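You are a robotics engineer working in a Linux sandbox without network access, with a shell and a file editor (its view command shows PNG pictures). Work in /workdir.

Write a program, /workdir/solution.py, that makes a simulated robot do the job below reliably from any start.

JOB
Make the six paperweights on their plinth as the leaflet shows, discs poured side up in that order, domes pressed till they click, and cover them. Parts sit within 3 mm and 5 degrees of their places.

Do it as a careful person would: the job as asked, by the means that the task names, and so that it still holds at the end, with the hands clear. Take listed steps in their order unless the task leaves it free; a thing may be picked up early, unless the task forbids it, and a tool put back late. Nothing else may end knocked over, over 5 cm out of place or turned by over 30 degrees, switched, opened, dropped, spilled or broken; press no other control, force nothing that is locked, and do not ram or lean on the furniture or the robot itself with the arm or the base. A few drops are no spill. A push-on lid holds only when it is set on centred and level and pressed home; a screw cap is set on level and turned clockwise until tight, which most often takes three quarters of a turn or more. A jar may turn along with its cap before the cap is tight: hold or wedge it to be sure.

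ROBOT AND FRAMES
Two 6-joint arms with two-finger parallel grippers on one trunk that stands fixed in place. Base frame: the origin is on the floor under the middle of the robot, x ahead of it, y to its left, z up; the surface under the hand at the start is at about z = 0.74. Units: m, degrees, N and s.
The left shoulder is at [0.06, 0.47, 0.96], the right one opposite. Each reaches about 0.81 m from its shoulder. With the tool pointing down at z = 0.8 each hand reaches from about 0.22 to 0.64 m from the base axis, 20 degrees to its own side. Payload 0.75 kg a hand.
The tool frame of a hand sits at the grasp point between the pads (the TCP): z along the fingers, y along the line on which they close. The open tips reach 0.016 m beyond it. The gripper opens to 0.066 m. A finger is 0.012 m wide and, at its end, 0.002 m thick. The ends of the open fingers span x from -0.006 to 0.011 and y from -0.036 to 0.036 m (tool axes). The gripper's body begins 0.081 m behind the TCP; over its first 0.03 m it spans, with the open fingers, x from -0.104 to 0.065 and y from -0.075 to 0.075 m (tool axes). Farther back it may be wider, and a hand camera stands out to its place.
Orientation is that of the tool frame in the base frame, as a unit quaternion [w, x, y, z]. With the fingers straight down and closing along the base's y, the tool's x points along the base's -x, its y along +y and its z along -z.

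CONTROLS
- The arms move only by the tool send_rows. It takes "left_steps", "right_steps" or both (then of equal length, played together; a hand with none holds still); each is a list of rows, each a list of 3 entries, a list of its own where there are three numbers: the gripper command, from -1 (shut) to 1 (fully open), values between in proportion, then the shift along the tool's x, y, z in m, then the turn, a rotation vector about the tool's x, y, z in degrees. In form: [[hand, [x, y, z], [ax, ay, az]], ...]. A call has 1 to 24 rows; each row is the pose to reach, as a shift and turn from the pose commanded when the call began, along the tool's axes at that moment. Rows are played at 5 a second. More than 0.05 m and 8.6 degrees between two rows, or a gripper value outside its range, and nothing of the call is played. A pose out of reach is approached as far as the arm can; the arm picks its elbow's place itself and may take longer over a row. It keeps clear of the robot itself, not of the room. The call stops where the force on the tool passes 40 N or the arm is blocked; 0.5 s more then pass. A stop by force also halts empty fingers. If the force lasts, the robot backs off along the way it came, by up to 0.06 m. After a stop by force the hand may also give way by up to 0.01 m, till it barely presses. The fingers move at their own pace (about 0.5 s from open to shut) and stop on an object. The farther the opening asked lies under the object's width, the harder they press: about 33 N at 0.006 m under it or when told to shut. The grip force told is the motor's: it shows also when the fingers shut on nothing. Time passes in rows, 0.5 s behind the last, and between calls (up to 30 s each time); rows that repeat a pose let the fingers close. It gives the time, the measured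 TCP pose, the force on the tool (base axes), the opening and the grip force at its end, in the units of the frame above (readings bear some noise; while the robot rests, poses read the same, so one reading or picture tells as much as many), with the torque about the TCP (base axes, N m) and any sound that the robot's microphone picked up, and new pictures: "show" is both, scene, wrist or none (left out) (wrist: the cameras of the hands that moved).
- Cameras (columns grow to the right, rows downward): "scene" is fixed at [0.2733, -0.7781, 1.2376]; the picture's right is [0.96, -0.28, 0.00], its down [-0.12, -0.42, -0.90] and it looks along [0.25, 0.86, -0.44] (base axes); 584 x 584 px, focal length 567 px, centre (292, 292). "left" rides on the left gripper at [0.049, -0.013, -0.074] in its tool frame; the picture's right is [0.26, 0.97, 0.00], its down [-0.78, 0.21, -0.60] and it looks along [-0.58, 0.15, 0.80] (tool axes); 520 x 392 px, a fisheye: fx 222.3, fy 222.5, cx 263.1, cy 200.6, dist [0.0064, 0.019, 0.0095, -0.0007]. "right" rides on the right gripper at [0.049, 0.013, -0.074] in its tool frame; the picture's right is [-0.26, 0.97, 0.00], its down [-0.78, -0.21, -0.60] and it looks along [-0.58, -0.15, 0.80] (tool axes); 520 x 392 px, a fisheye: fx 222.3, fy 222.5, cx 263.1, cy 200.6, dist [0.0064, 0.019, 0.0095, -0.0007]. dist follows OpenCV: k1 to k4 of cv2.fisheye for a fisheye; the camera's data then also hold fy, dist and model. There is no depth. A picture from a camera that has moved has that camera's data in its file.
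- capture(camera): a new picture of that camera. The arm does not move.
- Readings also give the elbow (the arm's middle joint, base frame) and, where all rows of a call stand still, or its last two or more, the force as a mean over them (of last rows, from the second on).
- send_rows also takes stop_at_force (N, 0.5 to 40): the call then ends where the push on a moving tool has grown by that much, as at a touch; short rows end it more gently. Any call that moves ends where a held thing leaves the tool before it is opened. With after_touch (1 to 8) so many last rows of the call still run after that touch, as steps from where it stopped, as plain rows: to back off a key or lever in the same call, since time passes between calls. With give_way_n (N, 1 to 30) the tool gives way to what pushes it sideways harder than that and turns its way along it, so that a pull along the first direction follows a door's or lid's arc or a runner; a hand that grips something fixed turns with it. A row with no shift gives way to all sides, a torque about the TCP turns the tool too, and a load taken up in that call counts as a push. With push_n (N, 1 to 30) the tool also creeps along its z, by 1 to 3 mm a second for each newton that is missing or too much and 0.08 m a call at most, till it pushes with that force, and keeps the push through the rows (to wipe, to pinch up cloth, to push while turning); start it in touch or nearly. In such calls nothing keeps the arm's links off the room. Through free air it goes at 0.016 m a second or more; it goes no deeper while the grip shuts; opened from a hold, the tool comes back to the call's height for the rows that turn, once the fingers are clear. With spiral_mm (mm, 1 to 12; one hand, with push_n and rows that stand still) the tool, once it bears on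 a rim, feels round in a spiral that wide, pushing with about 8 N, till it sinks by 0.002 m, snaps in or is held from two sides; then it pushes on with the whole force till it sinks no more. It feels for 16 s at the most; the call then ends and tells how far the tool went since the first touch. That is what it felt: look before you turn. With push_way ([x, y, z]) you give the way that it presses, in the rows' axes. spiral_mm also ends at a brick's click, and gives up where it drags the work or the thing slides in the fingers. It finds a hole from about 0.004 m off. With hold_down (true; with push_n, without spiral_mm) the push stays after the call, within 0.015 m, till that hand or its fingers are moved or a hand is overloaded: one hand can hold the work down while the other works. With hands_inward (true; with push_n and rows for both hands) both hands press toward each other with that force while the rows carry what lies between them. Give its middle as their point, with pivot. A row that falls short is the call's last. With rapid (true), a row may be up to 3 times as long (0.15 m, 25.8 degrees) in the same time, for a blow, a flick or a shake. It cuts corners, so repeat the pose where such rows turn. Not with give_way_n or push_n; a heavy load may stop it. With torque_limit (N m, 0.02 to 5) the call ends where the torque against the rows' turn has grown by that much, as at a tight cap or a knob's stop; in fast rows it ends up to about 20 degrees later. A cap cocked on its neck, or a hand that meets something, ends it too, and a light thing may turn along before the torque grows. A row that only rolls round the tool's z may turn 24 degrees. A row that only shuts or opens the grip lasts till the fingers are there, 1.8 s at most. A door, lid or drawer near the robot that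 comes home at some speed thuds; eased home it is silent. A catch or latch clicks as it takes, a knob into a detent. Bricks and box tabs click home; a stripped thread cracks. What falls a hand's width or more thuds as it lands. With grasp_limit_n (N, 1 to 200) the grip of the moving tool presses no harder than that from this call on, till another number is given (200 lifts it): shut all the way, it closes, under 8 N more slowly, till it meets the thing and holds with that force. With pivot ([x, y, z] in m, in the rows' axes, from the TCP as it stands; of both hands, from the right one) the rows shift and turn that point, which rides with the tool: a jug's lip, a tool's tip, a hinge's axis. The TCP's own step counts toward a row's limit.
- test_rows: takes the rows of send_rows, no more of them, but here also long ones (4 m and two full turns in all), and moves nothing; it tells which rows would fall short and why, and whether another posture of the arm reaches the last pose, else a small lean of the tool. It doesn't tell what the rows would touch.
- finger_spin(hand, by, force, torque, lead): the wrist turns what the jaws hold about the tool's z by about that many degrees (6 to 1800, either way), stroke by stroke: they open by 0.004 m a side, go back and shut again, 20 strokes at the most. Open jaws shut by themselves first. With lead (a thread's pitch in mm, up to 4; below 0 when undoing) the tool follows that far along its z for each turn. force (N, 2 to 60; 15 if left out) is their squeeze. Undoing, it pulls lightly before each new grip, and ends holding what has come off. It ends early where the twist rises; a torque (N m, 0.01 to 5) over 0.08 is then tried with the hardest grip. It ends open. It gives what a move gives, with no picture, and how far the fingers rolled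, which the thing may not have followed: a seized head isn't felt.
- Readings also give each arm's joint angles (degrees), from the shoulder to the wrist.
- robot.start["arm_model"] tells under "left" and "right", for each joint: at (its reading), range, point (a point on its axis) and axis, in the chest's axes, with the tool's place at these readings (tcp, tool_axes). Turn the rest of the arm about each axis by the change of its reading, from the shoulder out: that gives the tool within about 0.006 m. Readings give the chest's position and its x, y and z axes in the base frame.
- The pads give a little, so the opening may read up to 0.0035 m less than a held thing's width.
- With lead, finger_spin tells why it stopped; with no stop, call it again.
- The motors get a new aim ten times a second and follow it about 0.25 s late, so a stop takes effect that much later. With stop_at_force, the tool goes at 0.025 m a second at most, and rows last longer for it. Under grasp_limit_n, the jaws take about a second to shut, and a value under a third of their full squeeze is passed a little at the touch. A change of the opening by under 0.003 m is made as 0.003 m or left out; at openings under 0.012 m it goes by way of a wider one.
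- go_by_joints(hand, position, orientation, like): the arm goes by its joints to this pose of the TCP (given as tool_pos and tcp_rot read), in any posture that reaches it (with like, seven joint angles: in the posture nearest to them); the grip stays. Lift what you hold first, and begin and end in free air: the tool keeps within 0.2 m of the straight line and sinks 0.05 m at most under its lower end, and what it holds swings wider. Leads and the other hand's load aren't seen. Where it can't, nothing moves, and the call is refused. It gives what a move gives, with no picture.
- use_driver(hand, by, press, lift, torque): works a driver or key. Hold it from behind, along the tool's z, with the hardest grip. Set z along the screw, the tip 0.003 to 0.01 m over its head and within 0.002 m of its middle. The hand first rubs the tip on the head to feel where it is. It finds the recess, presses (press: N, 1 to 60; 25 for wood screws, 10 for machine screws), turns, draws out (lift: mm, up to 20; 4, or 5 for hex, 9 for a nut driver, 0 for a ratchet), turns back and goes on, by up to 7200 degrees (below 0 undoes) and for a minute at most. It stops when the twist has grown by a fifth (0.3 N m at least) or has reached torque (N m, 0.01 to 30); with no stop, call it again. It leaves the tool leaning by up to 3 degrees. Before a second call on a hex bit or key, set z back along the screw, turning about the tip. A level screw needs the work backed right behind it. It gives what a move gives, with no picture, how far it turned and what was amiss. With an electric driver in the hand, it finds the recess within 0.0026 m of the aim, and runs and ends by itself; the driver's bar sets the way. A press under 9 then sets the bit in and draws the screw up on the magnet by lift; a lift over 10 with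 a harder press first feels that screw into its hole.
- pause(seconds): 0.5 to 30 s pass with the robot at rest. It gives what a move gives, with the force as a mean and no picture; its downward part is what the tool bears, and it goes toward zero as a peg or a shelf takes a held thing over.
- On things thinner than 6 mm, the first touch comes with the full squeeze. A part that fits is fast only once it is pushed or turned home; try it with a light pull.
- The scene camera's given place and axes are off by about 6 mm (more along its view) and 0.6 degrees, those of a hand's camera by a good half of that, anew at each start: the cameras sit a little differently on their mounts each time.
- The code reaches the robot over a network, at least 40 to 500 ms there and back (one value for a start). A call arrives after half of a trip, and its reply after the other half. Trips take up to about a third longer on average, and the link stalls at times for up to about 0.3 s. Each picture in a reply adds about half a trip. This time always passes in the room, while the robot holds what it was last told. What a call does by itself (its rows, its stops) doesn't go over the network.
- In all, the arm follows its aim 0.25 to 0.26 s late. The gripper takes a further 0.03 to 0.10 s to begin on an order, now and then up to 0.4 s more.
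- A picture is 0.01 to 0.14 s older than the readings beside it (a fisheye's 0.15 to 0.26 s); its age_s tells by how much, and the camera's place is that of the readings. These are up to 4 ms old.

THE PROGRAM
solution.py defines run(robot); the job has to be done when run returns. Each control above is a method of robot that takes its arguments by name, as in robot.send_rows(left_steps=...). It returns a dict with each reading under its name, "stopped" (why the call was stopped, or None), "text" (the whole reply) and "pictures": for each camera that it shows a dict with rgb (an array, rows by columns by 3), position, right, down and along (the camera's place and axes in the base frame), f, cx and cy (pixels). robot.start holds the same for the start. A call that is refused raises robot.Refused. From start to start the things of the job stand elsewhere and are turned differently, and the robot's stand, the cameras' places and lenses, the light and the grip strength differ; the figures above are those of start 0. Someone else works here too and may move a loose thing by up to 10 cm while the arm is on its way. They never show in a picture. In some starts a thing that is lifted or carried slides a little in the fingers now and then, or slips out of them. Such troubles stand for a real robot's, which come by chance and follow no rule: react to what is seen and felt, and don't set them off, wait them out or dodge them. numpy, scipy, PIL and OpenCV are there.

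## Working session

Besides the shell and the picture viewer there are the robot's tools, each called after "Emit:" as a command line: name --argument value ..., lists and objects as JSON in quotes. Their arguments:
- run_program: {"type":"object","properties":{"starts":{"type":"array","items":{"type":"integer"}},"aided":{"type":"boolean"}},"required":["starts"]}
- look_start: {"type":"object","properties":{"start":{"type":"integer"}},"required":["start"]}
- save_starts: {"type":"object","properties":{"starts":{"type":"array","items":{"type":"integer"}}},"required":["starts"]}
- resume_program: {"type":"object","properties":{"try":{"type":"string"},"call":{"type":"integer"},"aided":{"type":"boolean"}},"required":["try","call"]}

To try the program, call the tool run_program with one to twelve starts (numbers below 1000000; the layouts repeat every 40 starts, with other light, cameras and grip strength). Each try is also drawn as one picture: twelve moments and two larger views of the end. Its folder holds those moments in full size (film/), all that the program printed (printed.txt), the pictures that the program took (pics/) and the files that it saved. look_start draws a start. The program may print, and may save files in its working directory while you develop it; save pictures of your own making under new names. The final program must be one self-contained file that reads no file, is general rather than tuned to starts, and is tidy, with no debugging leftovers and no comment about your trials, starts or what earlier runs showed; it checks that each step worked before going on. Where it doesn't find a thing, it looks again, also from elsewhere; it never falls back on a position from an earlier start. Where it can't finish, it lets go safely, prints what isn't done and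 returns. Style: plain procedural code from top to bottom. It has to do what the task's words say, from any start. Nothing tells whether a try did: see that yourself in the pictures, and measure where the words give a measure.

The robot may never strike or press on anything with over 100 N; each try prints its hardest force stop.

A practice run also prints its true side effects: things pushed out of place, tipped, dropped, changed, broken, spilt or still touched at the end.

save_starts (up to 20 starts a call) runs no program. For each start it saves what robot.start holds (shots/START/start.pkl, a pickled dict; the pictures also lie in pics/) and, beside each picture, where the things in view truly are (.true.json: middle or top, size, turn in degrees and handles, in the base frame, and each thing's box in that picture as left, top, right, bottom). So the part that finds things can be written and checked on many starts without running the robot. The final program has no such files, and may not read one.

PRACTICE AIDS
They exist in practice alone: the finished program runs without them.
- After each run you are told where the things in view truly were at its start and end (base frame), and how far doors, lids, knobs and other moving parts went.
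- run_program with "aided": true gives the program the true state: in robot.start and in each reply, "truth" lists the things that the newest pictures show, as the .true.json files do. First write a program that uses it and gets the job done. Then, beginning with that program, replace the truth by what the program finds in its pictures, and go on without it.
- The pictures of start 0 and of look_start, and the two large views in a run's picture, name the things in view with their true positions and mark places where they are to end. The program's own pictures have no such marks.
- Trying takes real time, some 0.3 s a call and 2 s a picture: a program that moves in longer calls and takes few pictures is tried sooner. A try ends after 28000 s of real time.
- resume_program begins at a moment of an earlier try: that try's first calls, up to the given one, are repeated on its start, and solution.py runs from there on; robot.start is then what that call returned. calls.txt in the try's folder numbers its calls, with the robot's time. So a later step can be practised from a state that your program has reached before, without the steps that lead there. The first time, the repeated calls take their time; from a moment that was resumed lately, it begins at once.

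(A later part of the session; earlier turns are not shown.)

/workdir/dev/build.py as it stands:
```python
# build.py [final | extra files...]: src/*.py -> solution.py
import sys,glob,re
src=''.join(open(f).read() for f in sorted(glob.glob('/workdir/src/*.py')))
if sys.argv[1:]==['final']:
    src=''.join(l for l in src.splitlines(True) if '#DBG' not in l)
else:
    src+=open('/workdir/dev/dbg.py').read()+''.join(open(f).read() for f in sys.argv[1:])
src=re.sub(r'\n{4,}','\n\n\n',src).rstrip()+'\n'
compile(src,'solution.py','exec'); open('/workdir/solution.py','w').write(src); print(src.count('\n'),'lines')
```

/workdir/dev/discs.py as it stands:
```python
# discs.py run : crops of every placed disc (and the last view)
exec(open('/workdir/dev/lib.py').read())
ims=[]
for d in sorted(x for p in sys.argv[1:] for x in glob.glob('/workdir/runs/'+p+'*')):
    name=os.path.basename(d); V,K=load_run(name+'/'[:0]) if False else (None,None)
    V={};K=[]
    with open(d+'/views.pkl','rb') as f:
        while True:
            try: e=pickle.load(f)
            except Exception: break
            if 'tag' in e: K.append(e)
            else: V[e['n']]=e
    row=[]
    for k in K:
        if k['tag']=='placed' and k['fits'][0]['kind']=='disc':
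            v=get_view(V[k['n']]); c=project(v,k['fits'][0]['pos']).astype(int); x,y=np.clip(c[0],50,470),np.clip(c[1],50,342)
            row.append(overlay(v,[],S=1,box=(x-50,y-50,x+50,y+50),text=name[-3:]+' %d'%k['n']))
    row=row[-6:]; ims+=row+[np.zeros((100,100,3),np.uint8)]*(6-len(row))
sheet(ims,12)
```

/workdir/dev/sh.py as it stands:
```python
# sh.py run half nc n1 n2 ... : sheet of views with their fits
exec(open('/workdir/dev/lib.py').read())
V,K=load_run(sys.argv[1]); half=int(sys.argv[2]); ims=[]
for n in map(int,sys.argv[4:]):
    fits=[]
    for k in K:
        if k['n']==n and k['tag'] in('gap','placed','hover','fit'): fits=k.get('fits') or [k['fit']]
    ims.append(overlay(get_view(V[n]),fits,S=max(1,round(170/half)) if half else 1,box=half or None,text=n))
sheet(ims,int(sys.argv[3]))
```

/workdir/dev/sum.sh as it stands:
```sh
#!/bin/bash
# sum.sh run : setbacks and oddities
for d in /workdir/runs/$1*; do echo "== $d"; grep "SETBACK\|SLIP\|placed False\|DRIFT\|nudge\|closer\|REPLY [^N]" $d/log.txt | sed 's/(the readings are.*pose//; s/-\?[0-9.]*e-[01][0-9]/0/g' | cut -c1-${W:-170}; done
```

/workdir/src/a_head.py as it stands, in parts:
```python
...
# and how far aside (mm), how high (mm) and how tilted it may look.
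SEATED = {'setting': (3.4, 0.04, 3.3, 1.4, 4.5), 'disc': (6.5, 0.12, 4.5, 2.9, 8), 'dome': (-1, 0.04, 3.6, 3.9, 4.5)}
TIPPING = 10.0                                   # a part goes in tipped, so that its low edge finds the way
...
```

Emit:
run_program --starts '[15,18,45,47,40,41,42,43]'

```text
start 15: the program ran to its end; ended at 849 s after 385 calls; force stops 0; side effects: none; picture: runs/038_start15/film.png
truly, at the start (base frame, m): slate plinth middle [0.576, 0.02, 0.752], turned 58.0 degrees; metal setting middle [0.514, 0.258, 0.758], turned -3.0 degrees; teal poured disc middle [0.49, -0.307, 0.759], turned -90.0 degrees; metal setting middle [0.503, 0.202, 0.758], turned -90.0 degrees; orange poured disc middle [0.548, -0.307, 0.759], turned -90.0 degrees; metal setting middle [0.575, 0.274, 0.758], turned -90.0 degrees; purple poured disc middle [0.49, -0.183, 0.759], turned -90.0 degrees; metal setting middle [0.575, 0.202, 0.758], turned -90.0 degrees; yellow poured disc middle [0.548, -0.245, 0.759], turned -90.0 degrees; metal setting middle [0.647, 0.274, 0.758], turned -90.0 degrees; blue poured disc middle [0.548, -0.183, 0.759], turned -90.0 degrees; metal setting middle [0.647, 0.202, 0.758], turned -90.0 degrees; pink poured disc middle [0.49, -0.245, 0.759], turned -90.0 degrees; clear cover middle [0.673, -0.245, 0.784], turned -90.0 degrees; glass dome middle [0.458, 0.427, 0.758], turned -36.0 degrees; glass dome middle [0.508, 0.322, 0.76], turned 11.0 degrees
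truly, at the end (base frame, m): slate plinth middle [0.329, 0.01, 0.752], turned 59.0 degrees; metal setting middle [0.267, -0.031, 0.77], turned -28.0 degrees; teal poured disc middle [0.392, 0.047, 0.775], turned -50.0 degrees; metal setting middle [0.301, 0.026, 0.77], turned -123.0 degrees; orange poured disc middle [0.358, -0.009, 0.775], turned -58.0 degrees; metal setting middle [0.336, 0.082, 0.77], turned -125.0 degrees; purple poured disc middle [0.324, -0.064, 0.775], turned 11.0 degrees; metal setting middle [0.323, -0.065, 0.77], turned -125.0 degrees; yellow poured disc middle [0.336, 0.083, 0.775], turned -53.0 degrees; metal setting middle [0.358, -0.009, 0.77], turned -132.0 degrees; blue poured disc middle [0.301, 0.026, 0.775], turned -58.0 degrees; metal setting middle [0.392, 0.048, 0.77], turned -111.0 degrees; pink poured disc middle [0.268, -0.031, 0.775], turned -50.0 degrees; clear cover middle [0.329, 0.01, 0.791], turned -121.0 degrees; glass dome middle [0.267, -0.031, 0.784], turned -92.0 degrees; glass dome middle [0.301, 0.026, 0.784], turned -35.0 degrees

start 18: the program ran to its end; ended at 976 s after 411 calls; force stops 0; side effects: none; picture: runs/038_start18/film.png
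truly, at the start (base frame, m): slate plinth middle [0.553, -0.035, 0.752], turned -80.0 degrees; metal setting middle [0.503, 0.224, 0.758], turned -90.0 degrees; teal poured disc middle [0.492, -0.352, 0.759], turned -90.0 degrees; metal setting middle [0.477, 0.158, 0.758], turned -84.0 degrees; orange poured disc middle [0.55, -0.352, 0.759], turned -90.0 degrees; metal setting middle [0.575, 0.224, 0.758], turned -90.0 degrees; purple poured disc middle [0.492, -0.228, 0.759], turned -90.0 degrees; metal setting middle [0.575, 0.152, 0.758], turned -90.0 degrees; yellow poured disc middle [0.55, -0.29, 0.759], turned -90.0 degrees; metal setting middle [0.634, 0.226, 0.758], turned 95.0 degrees; blue poured disc middle [0.55, -0.228, 0.759], turned -90.0 degrees; metal setting middle [0.661, 0.161, 0.758], turned -117.0 degrees; pink poured disc middle [0.492, -0.29, 0.759], turned -90.0 degrees; clear cover middle [0.675, -0.29, 0.784], turned -90.0 degrees; glass dome middle [0.469, 0.384, 0.76], turned 35.0 degrees; glass dome middle [0.503, 0.296, 0.76], turned -90.0 degrees
truly, at the end (base frame, m): slate plinth middle [0.298, -0.016, 0.752], turned -94.0 degrees; metal setting middle [0.262, -0.081, 0.77], turned -125.0 degrees; teal poured disc middle [0.336, 0.048, 0.775], turned -75.0 degrees; metal setting middle [0.263, -0.015, 0.77], turned -107.0 degrees; orange poured disc middle [0.332, -0.019, 0.775], turned -24.0 degrees; metal setting middle [0.269, 0.051, 0.77], turned -127.0 degrees; purple poured disc middle [0.328, -0.085, 0.775], turned -63.0 degrees; metal setting middle [0.328, -0.085, 0.77], turned -124.0 degrees; yellow poured disc middle [0.269, 0.05, 0.775], turned -36.0 degrees; metal setting middle [0.332, -0.019, 0.77],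 turned 59.0 degrees; blue poured disc middle [0.264, -0.015, 0.775], turned -44.0 degrees; metal setting middle [0.336, 0.047, 0.77], turned -147.0 degrees; pink poured disc middle [0.262, -0.08, 0.775], turned -49.0 degrees; clear cover middle [0.298, -0.015, 0.791], turned -93.0 degrees; glass dome middle [0.262, -0.081, 0.784], turned -22.0 degrees; glass dome middle [0.263, -0.015, 0.784], turned -130.0 degrees

start 45: the program ran to its end; ended at 958 s after 383 calls; force stops 0; side effects: none; picture: runs/038_start45/film.png
truly, at the start (base frame, m): slate plinth middle [0.45, -0.015, 0.752], turned 7.0 degrees; metal setting middle [0.426, 0.266, 0.758], turned -25.0 degrees; teal poured disc middle [0.44, -0.307, 0.759], turned -90.0 degrees; metal setting middle [0.407, 0.195, 0.756], turned -1.0 degrees; orange poured disc middle [0.498, -0.307, 0.759], turned -90.0 degrees; metal setting middle [0.525, 0.274, 0.758], turned -90.0 degrees; purple poured disc middle [0.44, -0.183, 0.759], turned -90.0 degrees; metal setting middle [0.525, 0.202, 0.758], turned -90.0 degrees; yellow poured disc middle [0.498, -0.245, 0.759], turned -90.0 degrees; metal setting middle [0.592, 0.256, 0.758], turned -111.0 degrees; blue poured disc middle [0.498, -0.183, 0.759], turned -90.0 degrees; metal setting middle [0.622, 0.174, 0.758], turned 145.0 degrees; pink poured disc middle [0.44, -0.245, 0.759], turned -90.0 degrees; clear cover middle [0.623, -0.245, 0.784], turned -90.0 degrees; glass dome middle [0.417, 0.423, 0.76], turned -101.0 degrees; glass dome middle [0.453, 0.346, 0.76], turned -90.0 degrees
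truly, at the end (base frame, m): slate plinth middle [0.33, -0.016, 0.752], turned 10.0 degrees; metal setting middle [0.26, 0.004, 0.77], turned -64.0 degrees; teal poured disc middle [0.401, -0.037, 0.775], turned -62.0 degrees; metal setting middle [0.325, 0.016, 0.77], turned -75.0 degrees; orange poured disc middle [0.334, -0.05, 0.775], turned -34.0 degrees; metal setting middle [0.389, 0.027, 0.77], turned -121.0 degrees; purple poured disc middle [0.269, -0.061, 0.775], turned -72.0 degrees; metal setting middle [0.27, -0.061, 0.77], turned -134.0 degrees; yellow poured disc middle [0.389, 0.027, 0.775], turned -62.0 degrees; metal setting middle [0.335, -0.05, 0.77], turned -150.0 degrees; blue poured disc middle [0.324, 0.016, 0.775], turned -62.0 degrees; metal setting middle [0.401, -0.038, 0.77], turned 115.0 degrees; pink poured disc middle [0.26, 0.004, 0.775], turned -52.0 degrees; clear cover middle [0.33, -0.015, 0.791], turned 10.0 degrees; glass dome middle [0.26, 0.004, 0.784], turned -162.0 degrees; glass dome middle [0.325, 0.016, 0.784], turned -136.0 degrees

start 47: the program ran to its end; ended at 845 s after 399 calls; force stops 0; side effects: none; picture: runs/038_start47/film.png
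truly, at the start (base frame, m): slate plinth middle [0.526, 0.005, 0.752], turned 10.0 degrees; metal setting middle [0.432, 0.278, 0.758], turned 128.0 degrees; teal poured disc middle [0.434, -0.318, 0.759], turned -93.0 degrees; metal setting middle [0.429, 0.192, 0.758], turned 74.0 degrees; orange poured disc middle [0.492, -0.32, 0.759], turned -93.0 degrees; metal setting middle [0.525, 0.274, 0.758], turned -90.0 degrees; purple poured disc middle [0.44, -0.194, 0.759], turned -93.0 degrees; metal setting middle [0.549, 0.195, 0.758], turned 122.0 degrees; yellow poured disc middle [0.495, -0.259, 0.759], turned -93.0 degrees; metal setting middle [0.597, 0.274, 0.758], turned -90.0 degrees; blue poured disc middle [0.498, -0.197, 0.759], turned -93.0 degrees; metal setting middle [0.642, 0.211, 0.756], turned -32.0 degrees; pink poured disc middle [0.437, -0.256, 0.759], turned -93.0 degrees; clear cover middle [0.62, -0.264, 0.784], turned -93.0 degrees; glass dome middle [0.434, 0.41, 0.76], turned 81.0 degrees; glass dome middle [0.453, 0.346, 0.76], turned -90.0 degrees
truly, at the end (base frame, m): slate plinth middle [0.34, 0.005, 0.752], turned 15.0 degrees; metal setting middle [0.267, 0.019, 0.77], turned 94.0 degrees; teal poured disc middle [0.412, -0.01, 0.775], turned -66.0 degrees; metal setting middle [0.331, 0.036, 0.77], turned 50.0 degrees; orange poured disc middle [0.348, -0.029, 0.775], turned -56.0 degrees; metal setting middle [0.395, 0.053, 0.77], turned -120.0 degrees; purple poured disc middle [0.284, -0.044, 0.775], turned -65.0 degrees; metal setting middle [0.284, -0.045, 0.77], turned 89.0 degrees; yellow poured disc middle [0.395, 0.054, 0.775], turned -63.0 degrees; metal setting middle [0.348, -0.028, 0.77], turned -131.0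 degrees; blue poured disc middle [0.331, 0.036, 0.775], turned -54.0 degrees; metal setting middle [0.412, -0.01, 0.77], turned -75.0 degrees; pink poured disc middle [0.266, 0.018, 0.775], turned -51.0 degrees; clear cover middle [0.34, 0.006, 0.791], turned 15.0 degrees; glass dome middle [0.267, 0.019, 0.784], turned 29.0 degrees; glass dome middle [0.331, 0.036, 0.784], turned -126.0 degrees

start 40: the program ran to its end; ended at 775 s after 370 calls; force stops 0; side effects: none; picture: runs/038_start40/film.png
truly, at the start (base frame, m): slate plinth middle [0.523, 0.032, 0.752], turned 6.0 degrees; metal setting middle [0.453, 0.274, 0.758], turned -90.0 degrees; teal poured disc middle [0.443, -0.295, 0.759], turned -88.0 degrees; metal setting middle [0.418, 0.2, 0.758], turned -96.0 degrees; orange poured disc middle [0.501, -0.293, 0.759], turned -88.0 degrees; metal setting middle [0.525, 0.274, 0.758], turned -90.0 degrees; purple poured disc middle [0.439, -0.171, 0.759], turned -88.0 degrees; metal setting middle [0.525, 0.202, 0.758], turned -90.0 degrees; yellow poured disc middle [0.499, -0.231, 0.759], turned -88.0 degrees; metal setting middle [0.597, 0.274, 0.758], turned -90.0 degrees; blue poured disc middle [0.496, -0.169, 0.759], turned -88.0 degrees; metal setting middle [0.597, 0.202, 0.758], turned -90.0 degrees; pink poured disc middle [0.441, -0.233, 0.759], turned -88.0 degrees; clear cover middle [0.624, -0.227, 0.784], turned -88.0 degrees; glass dome middle [0.416, 0.413, 0.76], turned 28.0 degrees; glass dome middle [0.453, 0.346, 0.76], turned -90.0 degrees
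truly, at the end (base frame, m): slate plinth middle [0.341, 0.022, 0.752], turned 9.0 degrees; metal setting middle [0.272, 0.043, 0.77], turned -134.0 degrees; teal poured disc middle [0.412, -0.001, 0.775], turned -62.0 degrees; metal setting middle [0.337, 0.055, 0.77], turned -118.0 degrees; orange poured disc middle [0.348, -0.01, 0.775], turned -54.0 degrees; metal setting middle [0.401, 0.065, 0.77], turned -118.0 degrees; purple poured disc middle [0.283, -0.021, 0.775], turned -122.0 degrees; metal setting middle [0.282, -0.021, 0.77], turned -126.0 degrees; yellow poured disc middle [0.401, 0.065, 0.775], turned -60.0 degrees; metal setting middle [0.347, -0.011, 0.77], turned -133.0 degrees; blue poured disc middle [0.338, 0.055, 0.775], turned -63.0 degrees; metal setting middle [0.413, 0.0, 0.77], turned -118.0 degrees; pink poured disc middle [0.273, 0.043, 0.775], turned -58.0 degrees; clear cover middle [0.342, 0.023, 0.791], turned 9.0 degrees; glass dome middle [0.272, 0.043, 0.784], turned -27.0 degrees; glass dome middle [0.337, 0.055, 0.784], turned -130.0 degrees

start 41: the program ran to its end; ended at 888 s after 429 calls; force stops 0; side effects: none; picture: runs/038_start41/film.png
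truly, at the start (base frame, m): slate plinth middle [0.546, -0.033, 0.752], turned -76.0 degrees; metal setting middle [0.503, 0.224, 0.758], turned -90.0 degrees; teal poured disc middle [0.49, -0.357, 0.759], turned -90.0 degrees; metal setting middle [0.503, 0.152, 0.758], turned -90.0 degrees; orange poured disc middle [0.548, -0.357, 0.759], turned -90.0 degrees; metal setting middle [0.575, 0.224, 0.758], turned -90.0 degrees; purple poured disc middle [0.49, -0.233, 0.759], turned -90.0 degrees; metal setting middle [0.575, 0.152, 0.758], turned -90.0 degrees; yellow poured disc middle [0.548, -0.295, 0.759], turned -90.0 degrees; metal setting middle [0.647, 0.224, 0.758], turned -90.0 degrees; blue poured disc middle [0.548, -0.233, 0.759], turned -90.0 degrees; metal setting middle [0.676, 0.156, 0.758], turned -114.0 degrees; pink poured disc middle [0.49, -0.295, 0.759], turned -90.0 degrees; clear cover middle [0.673, -0.295, 0.784], turned -90.0 degrees; glass dome middle [0.48, 0.386, 0.76], turned -172.0 degrees; glass dome middle [0.503, 0.296, 0.76], turned -90.0 degrees
truly, at the end (base frame, m): slate plinth middle [0.287, -0.005, 0.752], turned -89.0 degrees; metal setting middle [0.255, -0.006, 0.77], turned -132.0 degrees; teal poured disc middle [0.319, 0.061, 0.775], turned -70.0 degrees; metal setting middle [0.256, -0.073, 0.77], turned -124.0 degrees; orange poured disc middle [0.322, -0.003, 0.775], turned -14.0 degrees; metal setting middle [0.255, 0.059, 0.77], turned -128.0 degrees; purple poured disc middle [0.322, -0.072, 0.775], turned 13.0 degrees; metal setting middle [0.322, -0.072, 0.77], turned -122.0 degrees; yellow poured disc middle [0.254, 0.059, 0.775], turned -39.0 degrees; metal setting middle [0.322, -0.003, 0.77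], turned -123.0 degrees; blue poured disc middle [0.256, -0.007, 0.775], turned -49.0 degrees; metal setting middle [0.318, 0.062, 0.77], turned -147.0 degrees; pink poured disc middle [0.257, -0.073, 0.775], turned -45.0 degrees; clear cover middle [0.288, -0.005, 0.791], turned -89.0 degrees; glass dome middle [0.256, -0.073, 0.784], turned 137.0 degrees; glass dome middle [0.255, -0.006, 0.784], turned -137.0 degrees

start 42: the program ran to its end; ended at 944 s after 453 calls; force stops 0; side effects: none; picture: runs/038_start42/film.png
truly, at the start (base frame, m): slate plinth middle [0.533, 0.018, 0.752], turned -162.0 degrees; metal setting middle [0.553, 0.274, 0.758], turned -90.0 degrees; teal poured disc middle [0.54, -0.307, 0.759], turned -90.0 degrees; metal setting middle [0.553, 0.202, 0.758], turned -90.0 degrees; orange poured disc middle [0.598, -0.307, 0.759], turned -90.0 degrees; metal setting middle [0.625, 0.274, 0.758], turned -90.0 degrees; purple poured disc middle [0.54, -0.183, 0.759], turned -90.0 degrees; metal setting middle [0.634, 0.192, 0.758], turned 149.0 degrees; yellow poured disc middle [0.598, -0.245, 0.759], turned -90.0 degrees; metal setting middle [0.697, 0.274, 0.758], turned -90.0 degrees; blue poured disc middle [0.598, -0.183, 0.759], turned -90.0 degrees; metal setting middle [0.725, 0.194, 0.758], turned 44.0 degrees; pink poured disc middle [0.54, -0.245, 0.759], turned -90.0 degrees; clear cover middle [0.723, -0.245, 0.784], turned -90.0 degrees; glass dome middle [0.521, 0.418, 0.76], turned -135.0 degrees; glass dome middle [0.508, 0.343, 0.758], turned 126.0 degrees
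truly, at the end (base frame, m): slate plinth middle [0.33, 0.002, 0.752], turned -157.0 degrees; metal setting middle [0.256, 0.005, 0.77], turned -135.0 degrees; teal poured disc middle [0.404, -0.004, 0.775], turned -59.0 degrees; metal setting middle [0.319, 0.031, 0.77], turned -123.0 degrees; orange poured disc middle [0.344, -0.028, 0.775], turned -37.0 degrees; metal setting middle [0.378, 0.057, 0.77], turned -120.0 degrees; purple poured disc middle [0.282, -0.056, 0.775], turned 16.0 degrees; metal setting middle [0.282, -0.056, 0.77], turned 108.0 degrees; yellow poured disc middle [0.379, 0.057, 0.775], turned 3.0 degrees; metal setting middle [0.343, -0.028, 0.77], turned -136.0 degrees; blue poured disc middle [0.319, 0.031, 0.775], turned -22.0 degrees; metal setting middle [0.403, -0.004, 0.77], turned 8.0 degrees; pink poured disc middle [0.256, 0.005, 0.775], turned -48.0 degrees; clear cover middle [0.33, 0.002, 0.791], turned 23.0 degrees; glass dome middle [0.256, 0.005, 0.784], turned 168.0 degrees; glass dome middle [0.319, 0.031, 0.784], turned 84.0 degrees

start 43: the program ran to its end; ended at 910 s after 430 calls; force stops 0; side effects: none; picture: runs/038_start43/film.png
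truly, at the start (base frame, m): slate plinth middle [0.592, -0.038, 0.752], turned -76.0 degrees; metal setting middle [0.517, 0.219, 0.758], turned 16.0 degrees; teal poured disc middle [0.54, -0.357, 0.759], turned -90.0 degrees; metal setting middle [0.553, 0.152, 0.758], turned -90.0 degrees; orange poured disc middle [0.598, -0.357, 0.759], turned -90.0 degrees; metal setting middle [0.604, 0.218, 0.758], turned 24.0 degrees; purple poured disc middle [0.54, -0.233, 0.759], turned -90.0 degrees; metal setting middle [0.625, 0.152, 0.758], turned -90.0 degrees; yellow poured disc middle [0.598, -0.295, 0.759], turned -90.0 degrees; metal setting middle [0.697, 0.224, 0.758], turned -90.0 degrees; blue poured disc middle [0.598, -0.233, 0.759], turned -90.0 degrees; metal setting middle [0.697, 0.152, 0.758], turned -90.0 degrees; pink poured disc middle [0.54, -0.295, 0.759], turned -90.0 degrees; clear cover middle [0.723, -0.295, 0.784], turned -90.0 degrees; glass dome middle [0.52, 0.394, 0.758], turned -5.0 degrees; glass dome middle [0.519, 0.306, 0.76], turned -139.0 degrees
truly, at the end (base frame, m): slate plinth middle [0.294, -0.007, 0.752], turned -85.0 degrees; metal setting middle [0.267, -0.077, 0.77], turned -20.0 degrees; teal poured disc middle [0.322, 0.061, 0.775], turned -69.0 degrees; metal setting middle [0.261, -0.012, 0.77], turned -120.0 degrees; orange poured disc middle [0.326, -0.004, 0.775], turned -12.0 degrees; metal setting middle [0.254, 0.054, 0.77], turned -17.0 degrees; purple poured disc middle [0.332, -0.072, 0.775], turned 4.0 degrees; metal setting middle [0.332, -0.071, 0.77], turned -117.0 degrees; yellow poured disc middle [0.254, 0.054, 0.775], turned -29.0 degrees; metal setting middle [0.322, 0.061, 0.77], turned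 -128.0 degrees; blue poured disc middle [0.261, -0.011, 0.775], turned -32.0 degrees; metal setting middle [0.326, -0.004, 0.77], turned -123.0 degrees; pink poured disc middle [0.266, -0.077, 0.775], turned 3.0 degrees; clear cover middle [0.294, -0.007, 0.791], turned -85.0 degrees; glass dome middle [0.267, -0.077, 0.784], turned -35.0 degrees; glass dome middle [0.261, -0.012, 0.784], turned 172.0 degrees
```

```bash
cd /workdir; W=150 dev/sum.sh 038; python3 dev/discs.py 038 033_start4 033_start14 033_start16 033_start17 033_start19
```

```text
== /workdir/runs/038_start15
== /workdir/runs/038_start18
c21 v4 DRIFT [-0.53 0.90 -1.76 0.25 1.38 2.73]
c37 v6 DRIFT [-0.13 -0.34 0.64 -0.55 -0.28 4.90]
== /workdir/runs/038_start40
== /workdir/runs/038_start41
c61 v18 REPLY stopped in row 6 (left hand): the held thing left the tool; the commanded pose is now the measured one (stopped in row 6 (left hand): th
c61 v18 SLIP [471.7 171.0 833.3]
c143 v49 SETBACK the setting needs another grip
c326 v103 closer dome [592.5 288.5 741.5] 0.539 18.3
== /workdir/runs/038_start42
c109 v39 closer setting [704.2 287.3 746.6] 0.526 0.519
c132 v46 SETBACK the setting needs another grip
c133 v46 REPLY stopped in row 5 (left hand): the held thing left the tool; the commanded pose is now the measured one (stopped in row 5 (left hand): t
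c133 v46 SLIP [710.6 211.6 840.6]
c141 v48 SETBACK the setting needs another grip
c200 v66 SETBACK the fingers do not get down beside the disc
== /workdir/runs/038_start43
c16 v4 REPLY stopped in row 4 (right hand): the held thing left the tool; the commanded pose is now the measured one (stopped in row 4 (right hand): t
c130 v42 SETBACK the setting needs another grip
c184 v60 DRIFT [-0.08 -0.77 1.72 0.00 -1.26 0.11]
== /workdir/runs/038_start45
c112 v43 SETBACK the setting needs another grip
== /workdir/runs/038_start47
c70 v25 closer setting [518.6 281.5 748.9] 0.583 1.5
c97 v36 closer setting [591.9 281.7 748.3] 0.523 1.2
c114 v43 closer setting [408.8 83.1 719.3] 0.326 13.4
c116 v45 closer setting [636.1 219.4 745.8] 0.387 18.4
c120 v46 SETBACK the setting needs another grip
c234 v89 SETBACK the dome is not where it was seen
c290 v104 placed False dome yellow dome (0.467 111 [1.49 -0.32 -0.28] 0) (0.568 112 [0.21 1.08 2.46] 4.7)
c291 v105 placed False dome yellow dome (0.49 111 [-0.95 1.46 0.36] 0) (0.584 112 [0.56 0.92 2.86] 5.2)
c328 v113 REPLY stopped in row 5 (left hand): the held thing left the tool; the commanded pose is now the measured one (stopped in row 5 (left hand): 
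c328 v113 SLIP [591.5 424.7 834.0]
```

View /workdir/v/a.png

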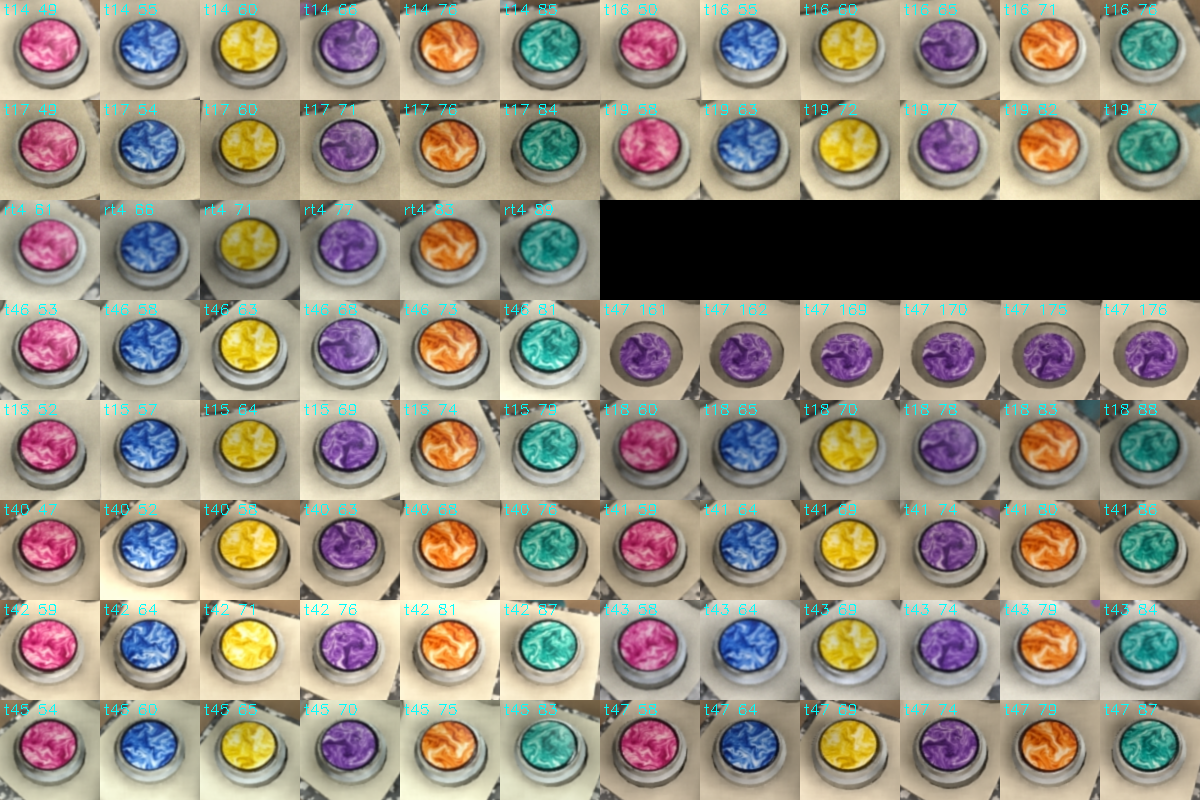

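```bash
cd /workdir; grep -v "  held\|  plinth\|survey\|  foot" runs/038_start47/log.txt | sed -n '/^c23[2-5] /p;/^c28[5-9] /p;/^c29[0-9] /p' | grep -v miss | cut -c1-150; echo; sed -n '/^c1[2-9] /p;/^c2[0-2] /p;/^c3[3-8] /p' runs/038_start18/log.txt | cut -c1-130; echo;  sed -n '/^c19[6-9] /p;/^c20[0-6] /p' runs/038_start42/log.txt | grep -v survey| cut -c1-130
```

```text
c232 v87 ===== dome pink
c234 v89 hover None 0.224 100 [-3.89 -0.02 1.65] [422.0 416.0 749.6] tilt 7.5 (-2.53e-15 -0)
c234 v89 SETBACK the dome is not where it was seen
c234 v89 ===== dome pink
c287 v103 gap dome yellow [1.83 -0.31 1.68]
c287 v103 stroke 3 along 1.8 off 1.9 depth 4.3 tilt 1.5
c290 v104 placed False dome yellow dome (0.467 111 [1.49 -0.32 -0.28] 1.71e-06) (0.568 112 [0.21 1.08 2.46] 4.7)
c291 v105 placed False dome yellow dome (0.49 111 [-0.95 1.46 0.36] 1.48e-06) (0.584 112 [0.56 0.92 2.86] 5.2)
c292 v106 placed True dome yellow dome (0.571 112 [-0.30 1.30 0.83] 8.54e-07) (0.62 112 [-0.35 0.79 1.95] 0.625)
c299 v106 press 6 [1.14 -0.16 22.7] (-2.7 4.3 13.3)

c13 v4    miss [-0.21 -0.20 0.30 0.40 0.57 1.42] [-2.99 -1.20 0.00]
c13 v4 drag [-21.5 -2.92 -0.06] 4.3 0.0218
c14 v4    miss [-0.52 -0.04 -0.03 0.93 0.39 1.40] [-1.24 -2.63 0.08]
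c14 v4 drag [-39.2 -2.88 0.00] 4.5 0.0218
c15 v4    miss [-0.46 0.03 -0.24 1.23 0.87 1.52] [-1.98 -1.30 0.19]
c15 v4 drag [-60.5 -2.44 0.08] 4.4 0.0218
c16 v4    miss [-0.39 -0.03 -0.05 0.84 0.56 2.17] [-1.76 -1.64 0.01]
c16 v4 drag [-80.1 -2.50 -0.06] 4.5 0.0218
c17 v4    miss [-0.54 -0.10 -0.20 1.13 0.79 1.86] [-1.52 -2.38 1.18]
c17 v4 drag [-99.3 -2.88 1.09] 4.6 0.0218
c18 v4    miss [0.19 -0.28 0.67 -0.73 -0.86 0.28] [-0.09 0.10 -0.12]
c20 v4    miss [0.26 0.89 -1.52 0.20 1.77 2.76] [0.35 2.62 -1.39]
c21 v4 DRIFT [-0.53 0.90 -1.76 0.25 1.38 2.73]
c21 v4    miss [-0.53 0.90 -1.76 0.25 1.38 2.73] [1.47 -4.22 0.83]
c21 v5 search ((0.681 404 12.5) (0.679 404 13.4) (0.675 404 13.1) (0.442 335 6.4))
c21 v5 joints right [-0.86 1.48 -1.58 -1.47 -0.81] [475.4 -45.0 -84.4] rms [0.23 0.39 0.29 0.27]
c21 v5 ANCHOR right [0.17 0.04 1.21 -0.12 -1.12 -2.59]
c33 v6    miss [-1.14 0.11 -0.28 0.91 0.39 3.34] [0.27 -6.98 0.34]
c33 v6 drag [-163.9 33.8 0.27] 6.1 0.0224
c34 v6    miss [1.13 0.09 -0.17 -0.27 0.01 0.14] [0.75 8.76 -0.11]
c36 v6    miss [-0.10 0.36 -0.18 0.46 0.13 4.10] [-0.17 0.61 -2.13]
c37 v6 DRIFT [-0.13 -0.34 0.64 -0.55 -0.28 4.90]
c37 v6    miss [-0.13 -0.34 0.64 -0.55 -0.28 4.90] [-1.76 -2.99 -0.77]
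c37 v7 search ((0.665 398 14.0) (0.663 398 13.7) (0.657 398 12.9) (0.375 398 2.5))
c37 v7 joints right [-0.69 1.17 -1.62 -1.31 -0.74] [323.5 -9.08 -90.9] rms [0.26 0.43 0.28 0.32 0.17]
c37 v7 ANCHOR right [0.02 -0.05 -0.48 0.41 0.31 -4.79]

c196 v66    miss [0.00 -0.18 0.73 0.04 -0.34 -0.16] [-1.95 0.14 -1.87]
c197 v66    miss [-0.02 -0.15 -0.57 0.08 -0.47 -0.03] [4.99 0.05 4.66]
c198 v66    miss [0.00 -0.02 0.34 0.04 -0.11 -0.07] [-1.30 0.14 -1.55]
c199 v66    miss [-0.06 -0.32 -0.11 0.06 -0.30 -0.13] [2.59 -0.47 3.90]
c200 v66    miss [-0.12 -0.03 0.73 -0.06 -0.35 -0.16] [-2.24 -1.41 -3.48]
c200 v66 SETBACK the fingers do not get down beside the disc
c200 v66 ===== disc yellow
c201 v66    miss [0.12 -0.15 0.35 -0.17 -0.18 0.15] [-0.62 0.65 -0.36]
c202 v67    miss [-0.15 0.19 -0.29 0.13 0.29 0.03] [-0.18 -1.10 -0.49]
c202 v68 hover yellow 0.74 50 [0.18 -0.50 -1.91] [595.3 -244.1 755.1] tilt 0.385 (-59.8 2.0)
c203 v68    miss [0.12 -0.02 0.27 -0.01 0.31 0.32] [-2.30 1.12 -1.22]
c204 v68    miss [0.10 0.01 0.33 -0.03 0.35 0.02] [-2.89 0.81 -1.82]
c205 v68    miss [0.04 0.15 -0.47 -0.06 0.21 -0.04] [1.12 0.25 0.83]
c206 v68 shut [-1.15 1.21 -1.32] 27.9 plan [4.85 -1.32 21.9]
```

```bash
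cd /workdir; python3 dev/sh.py 038_start47 85 4 89 104 105 106; grep "v8[89] \|v9[01] " runs/038_start47/log.txt | grep "survey\|hover" | cut -c1-330
```

```text
c233 v88 survey dome ((dome [446.1 348.9 735.6] 0.556) (dome [586.9 353.0 749.2] 0.581) (dome [523.2 359.9 750.6] 0.591) (dome [425.9 416.1 748.0] 0.627) (dome [515.8 424.1 748.2] 0.593) (dome [589.4 424.8 745.0] 0.568) (setting [456.3 562.4 749.8] 0.29))
c234 v89 hover None 0.224 100 [-3.89 -0.02 1.65] [422.0 416.0 749.6] tilt 7.5 (-2.53e-15 -0)
c235 v90 survey dome ((dome [444.1 352.1 749.1] 0.542) (dome [587.3 351.6 748.2] 0.565) (dome [515.0 423.5 748.7] 0.597) (dome [587.7 423.8 746.9] 0.563) (dome [460.9 418.0 748.8] 0.642) (dome [528.1 357.0 741.5] 0.574) (setting [460.9 563.3 745.1] 0.274))
c236 v91 hover dome 0.581 111 [0.68 0.92 -0.53] [461.6 418.9 748.2] tilt 0.479 (2.63e-15 -0)
```

View /workdir/v/a.png

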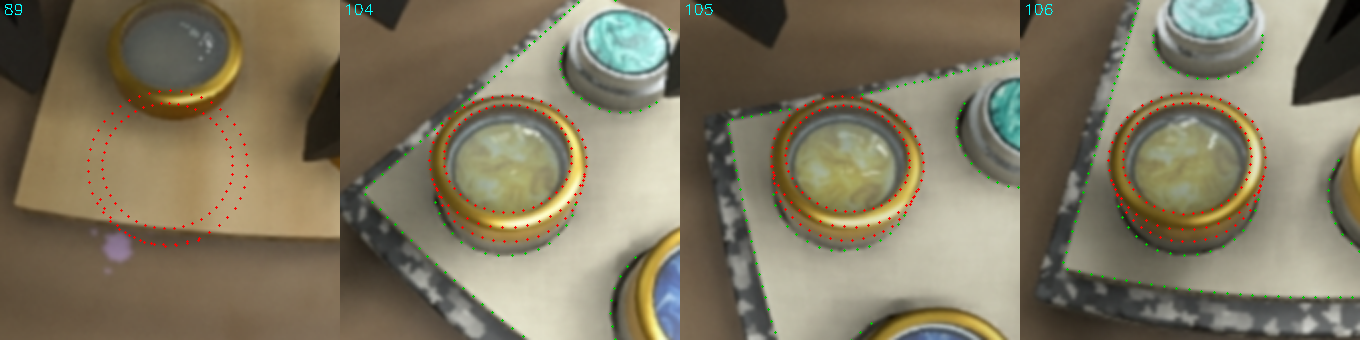

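```bash
cd /workdir; sed -i "s/'dome': (-1, 0.04, 3.6, 3.9, 4.5)/'dome': (-1, 0.04, 3.6, 3.9, 6.5)/" src/a_head.py; python3 dev/build.py
```

```text
1631 lines
```

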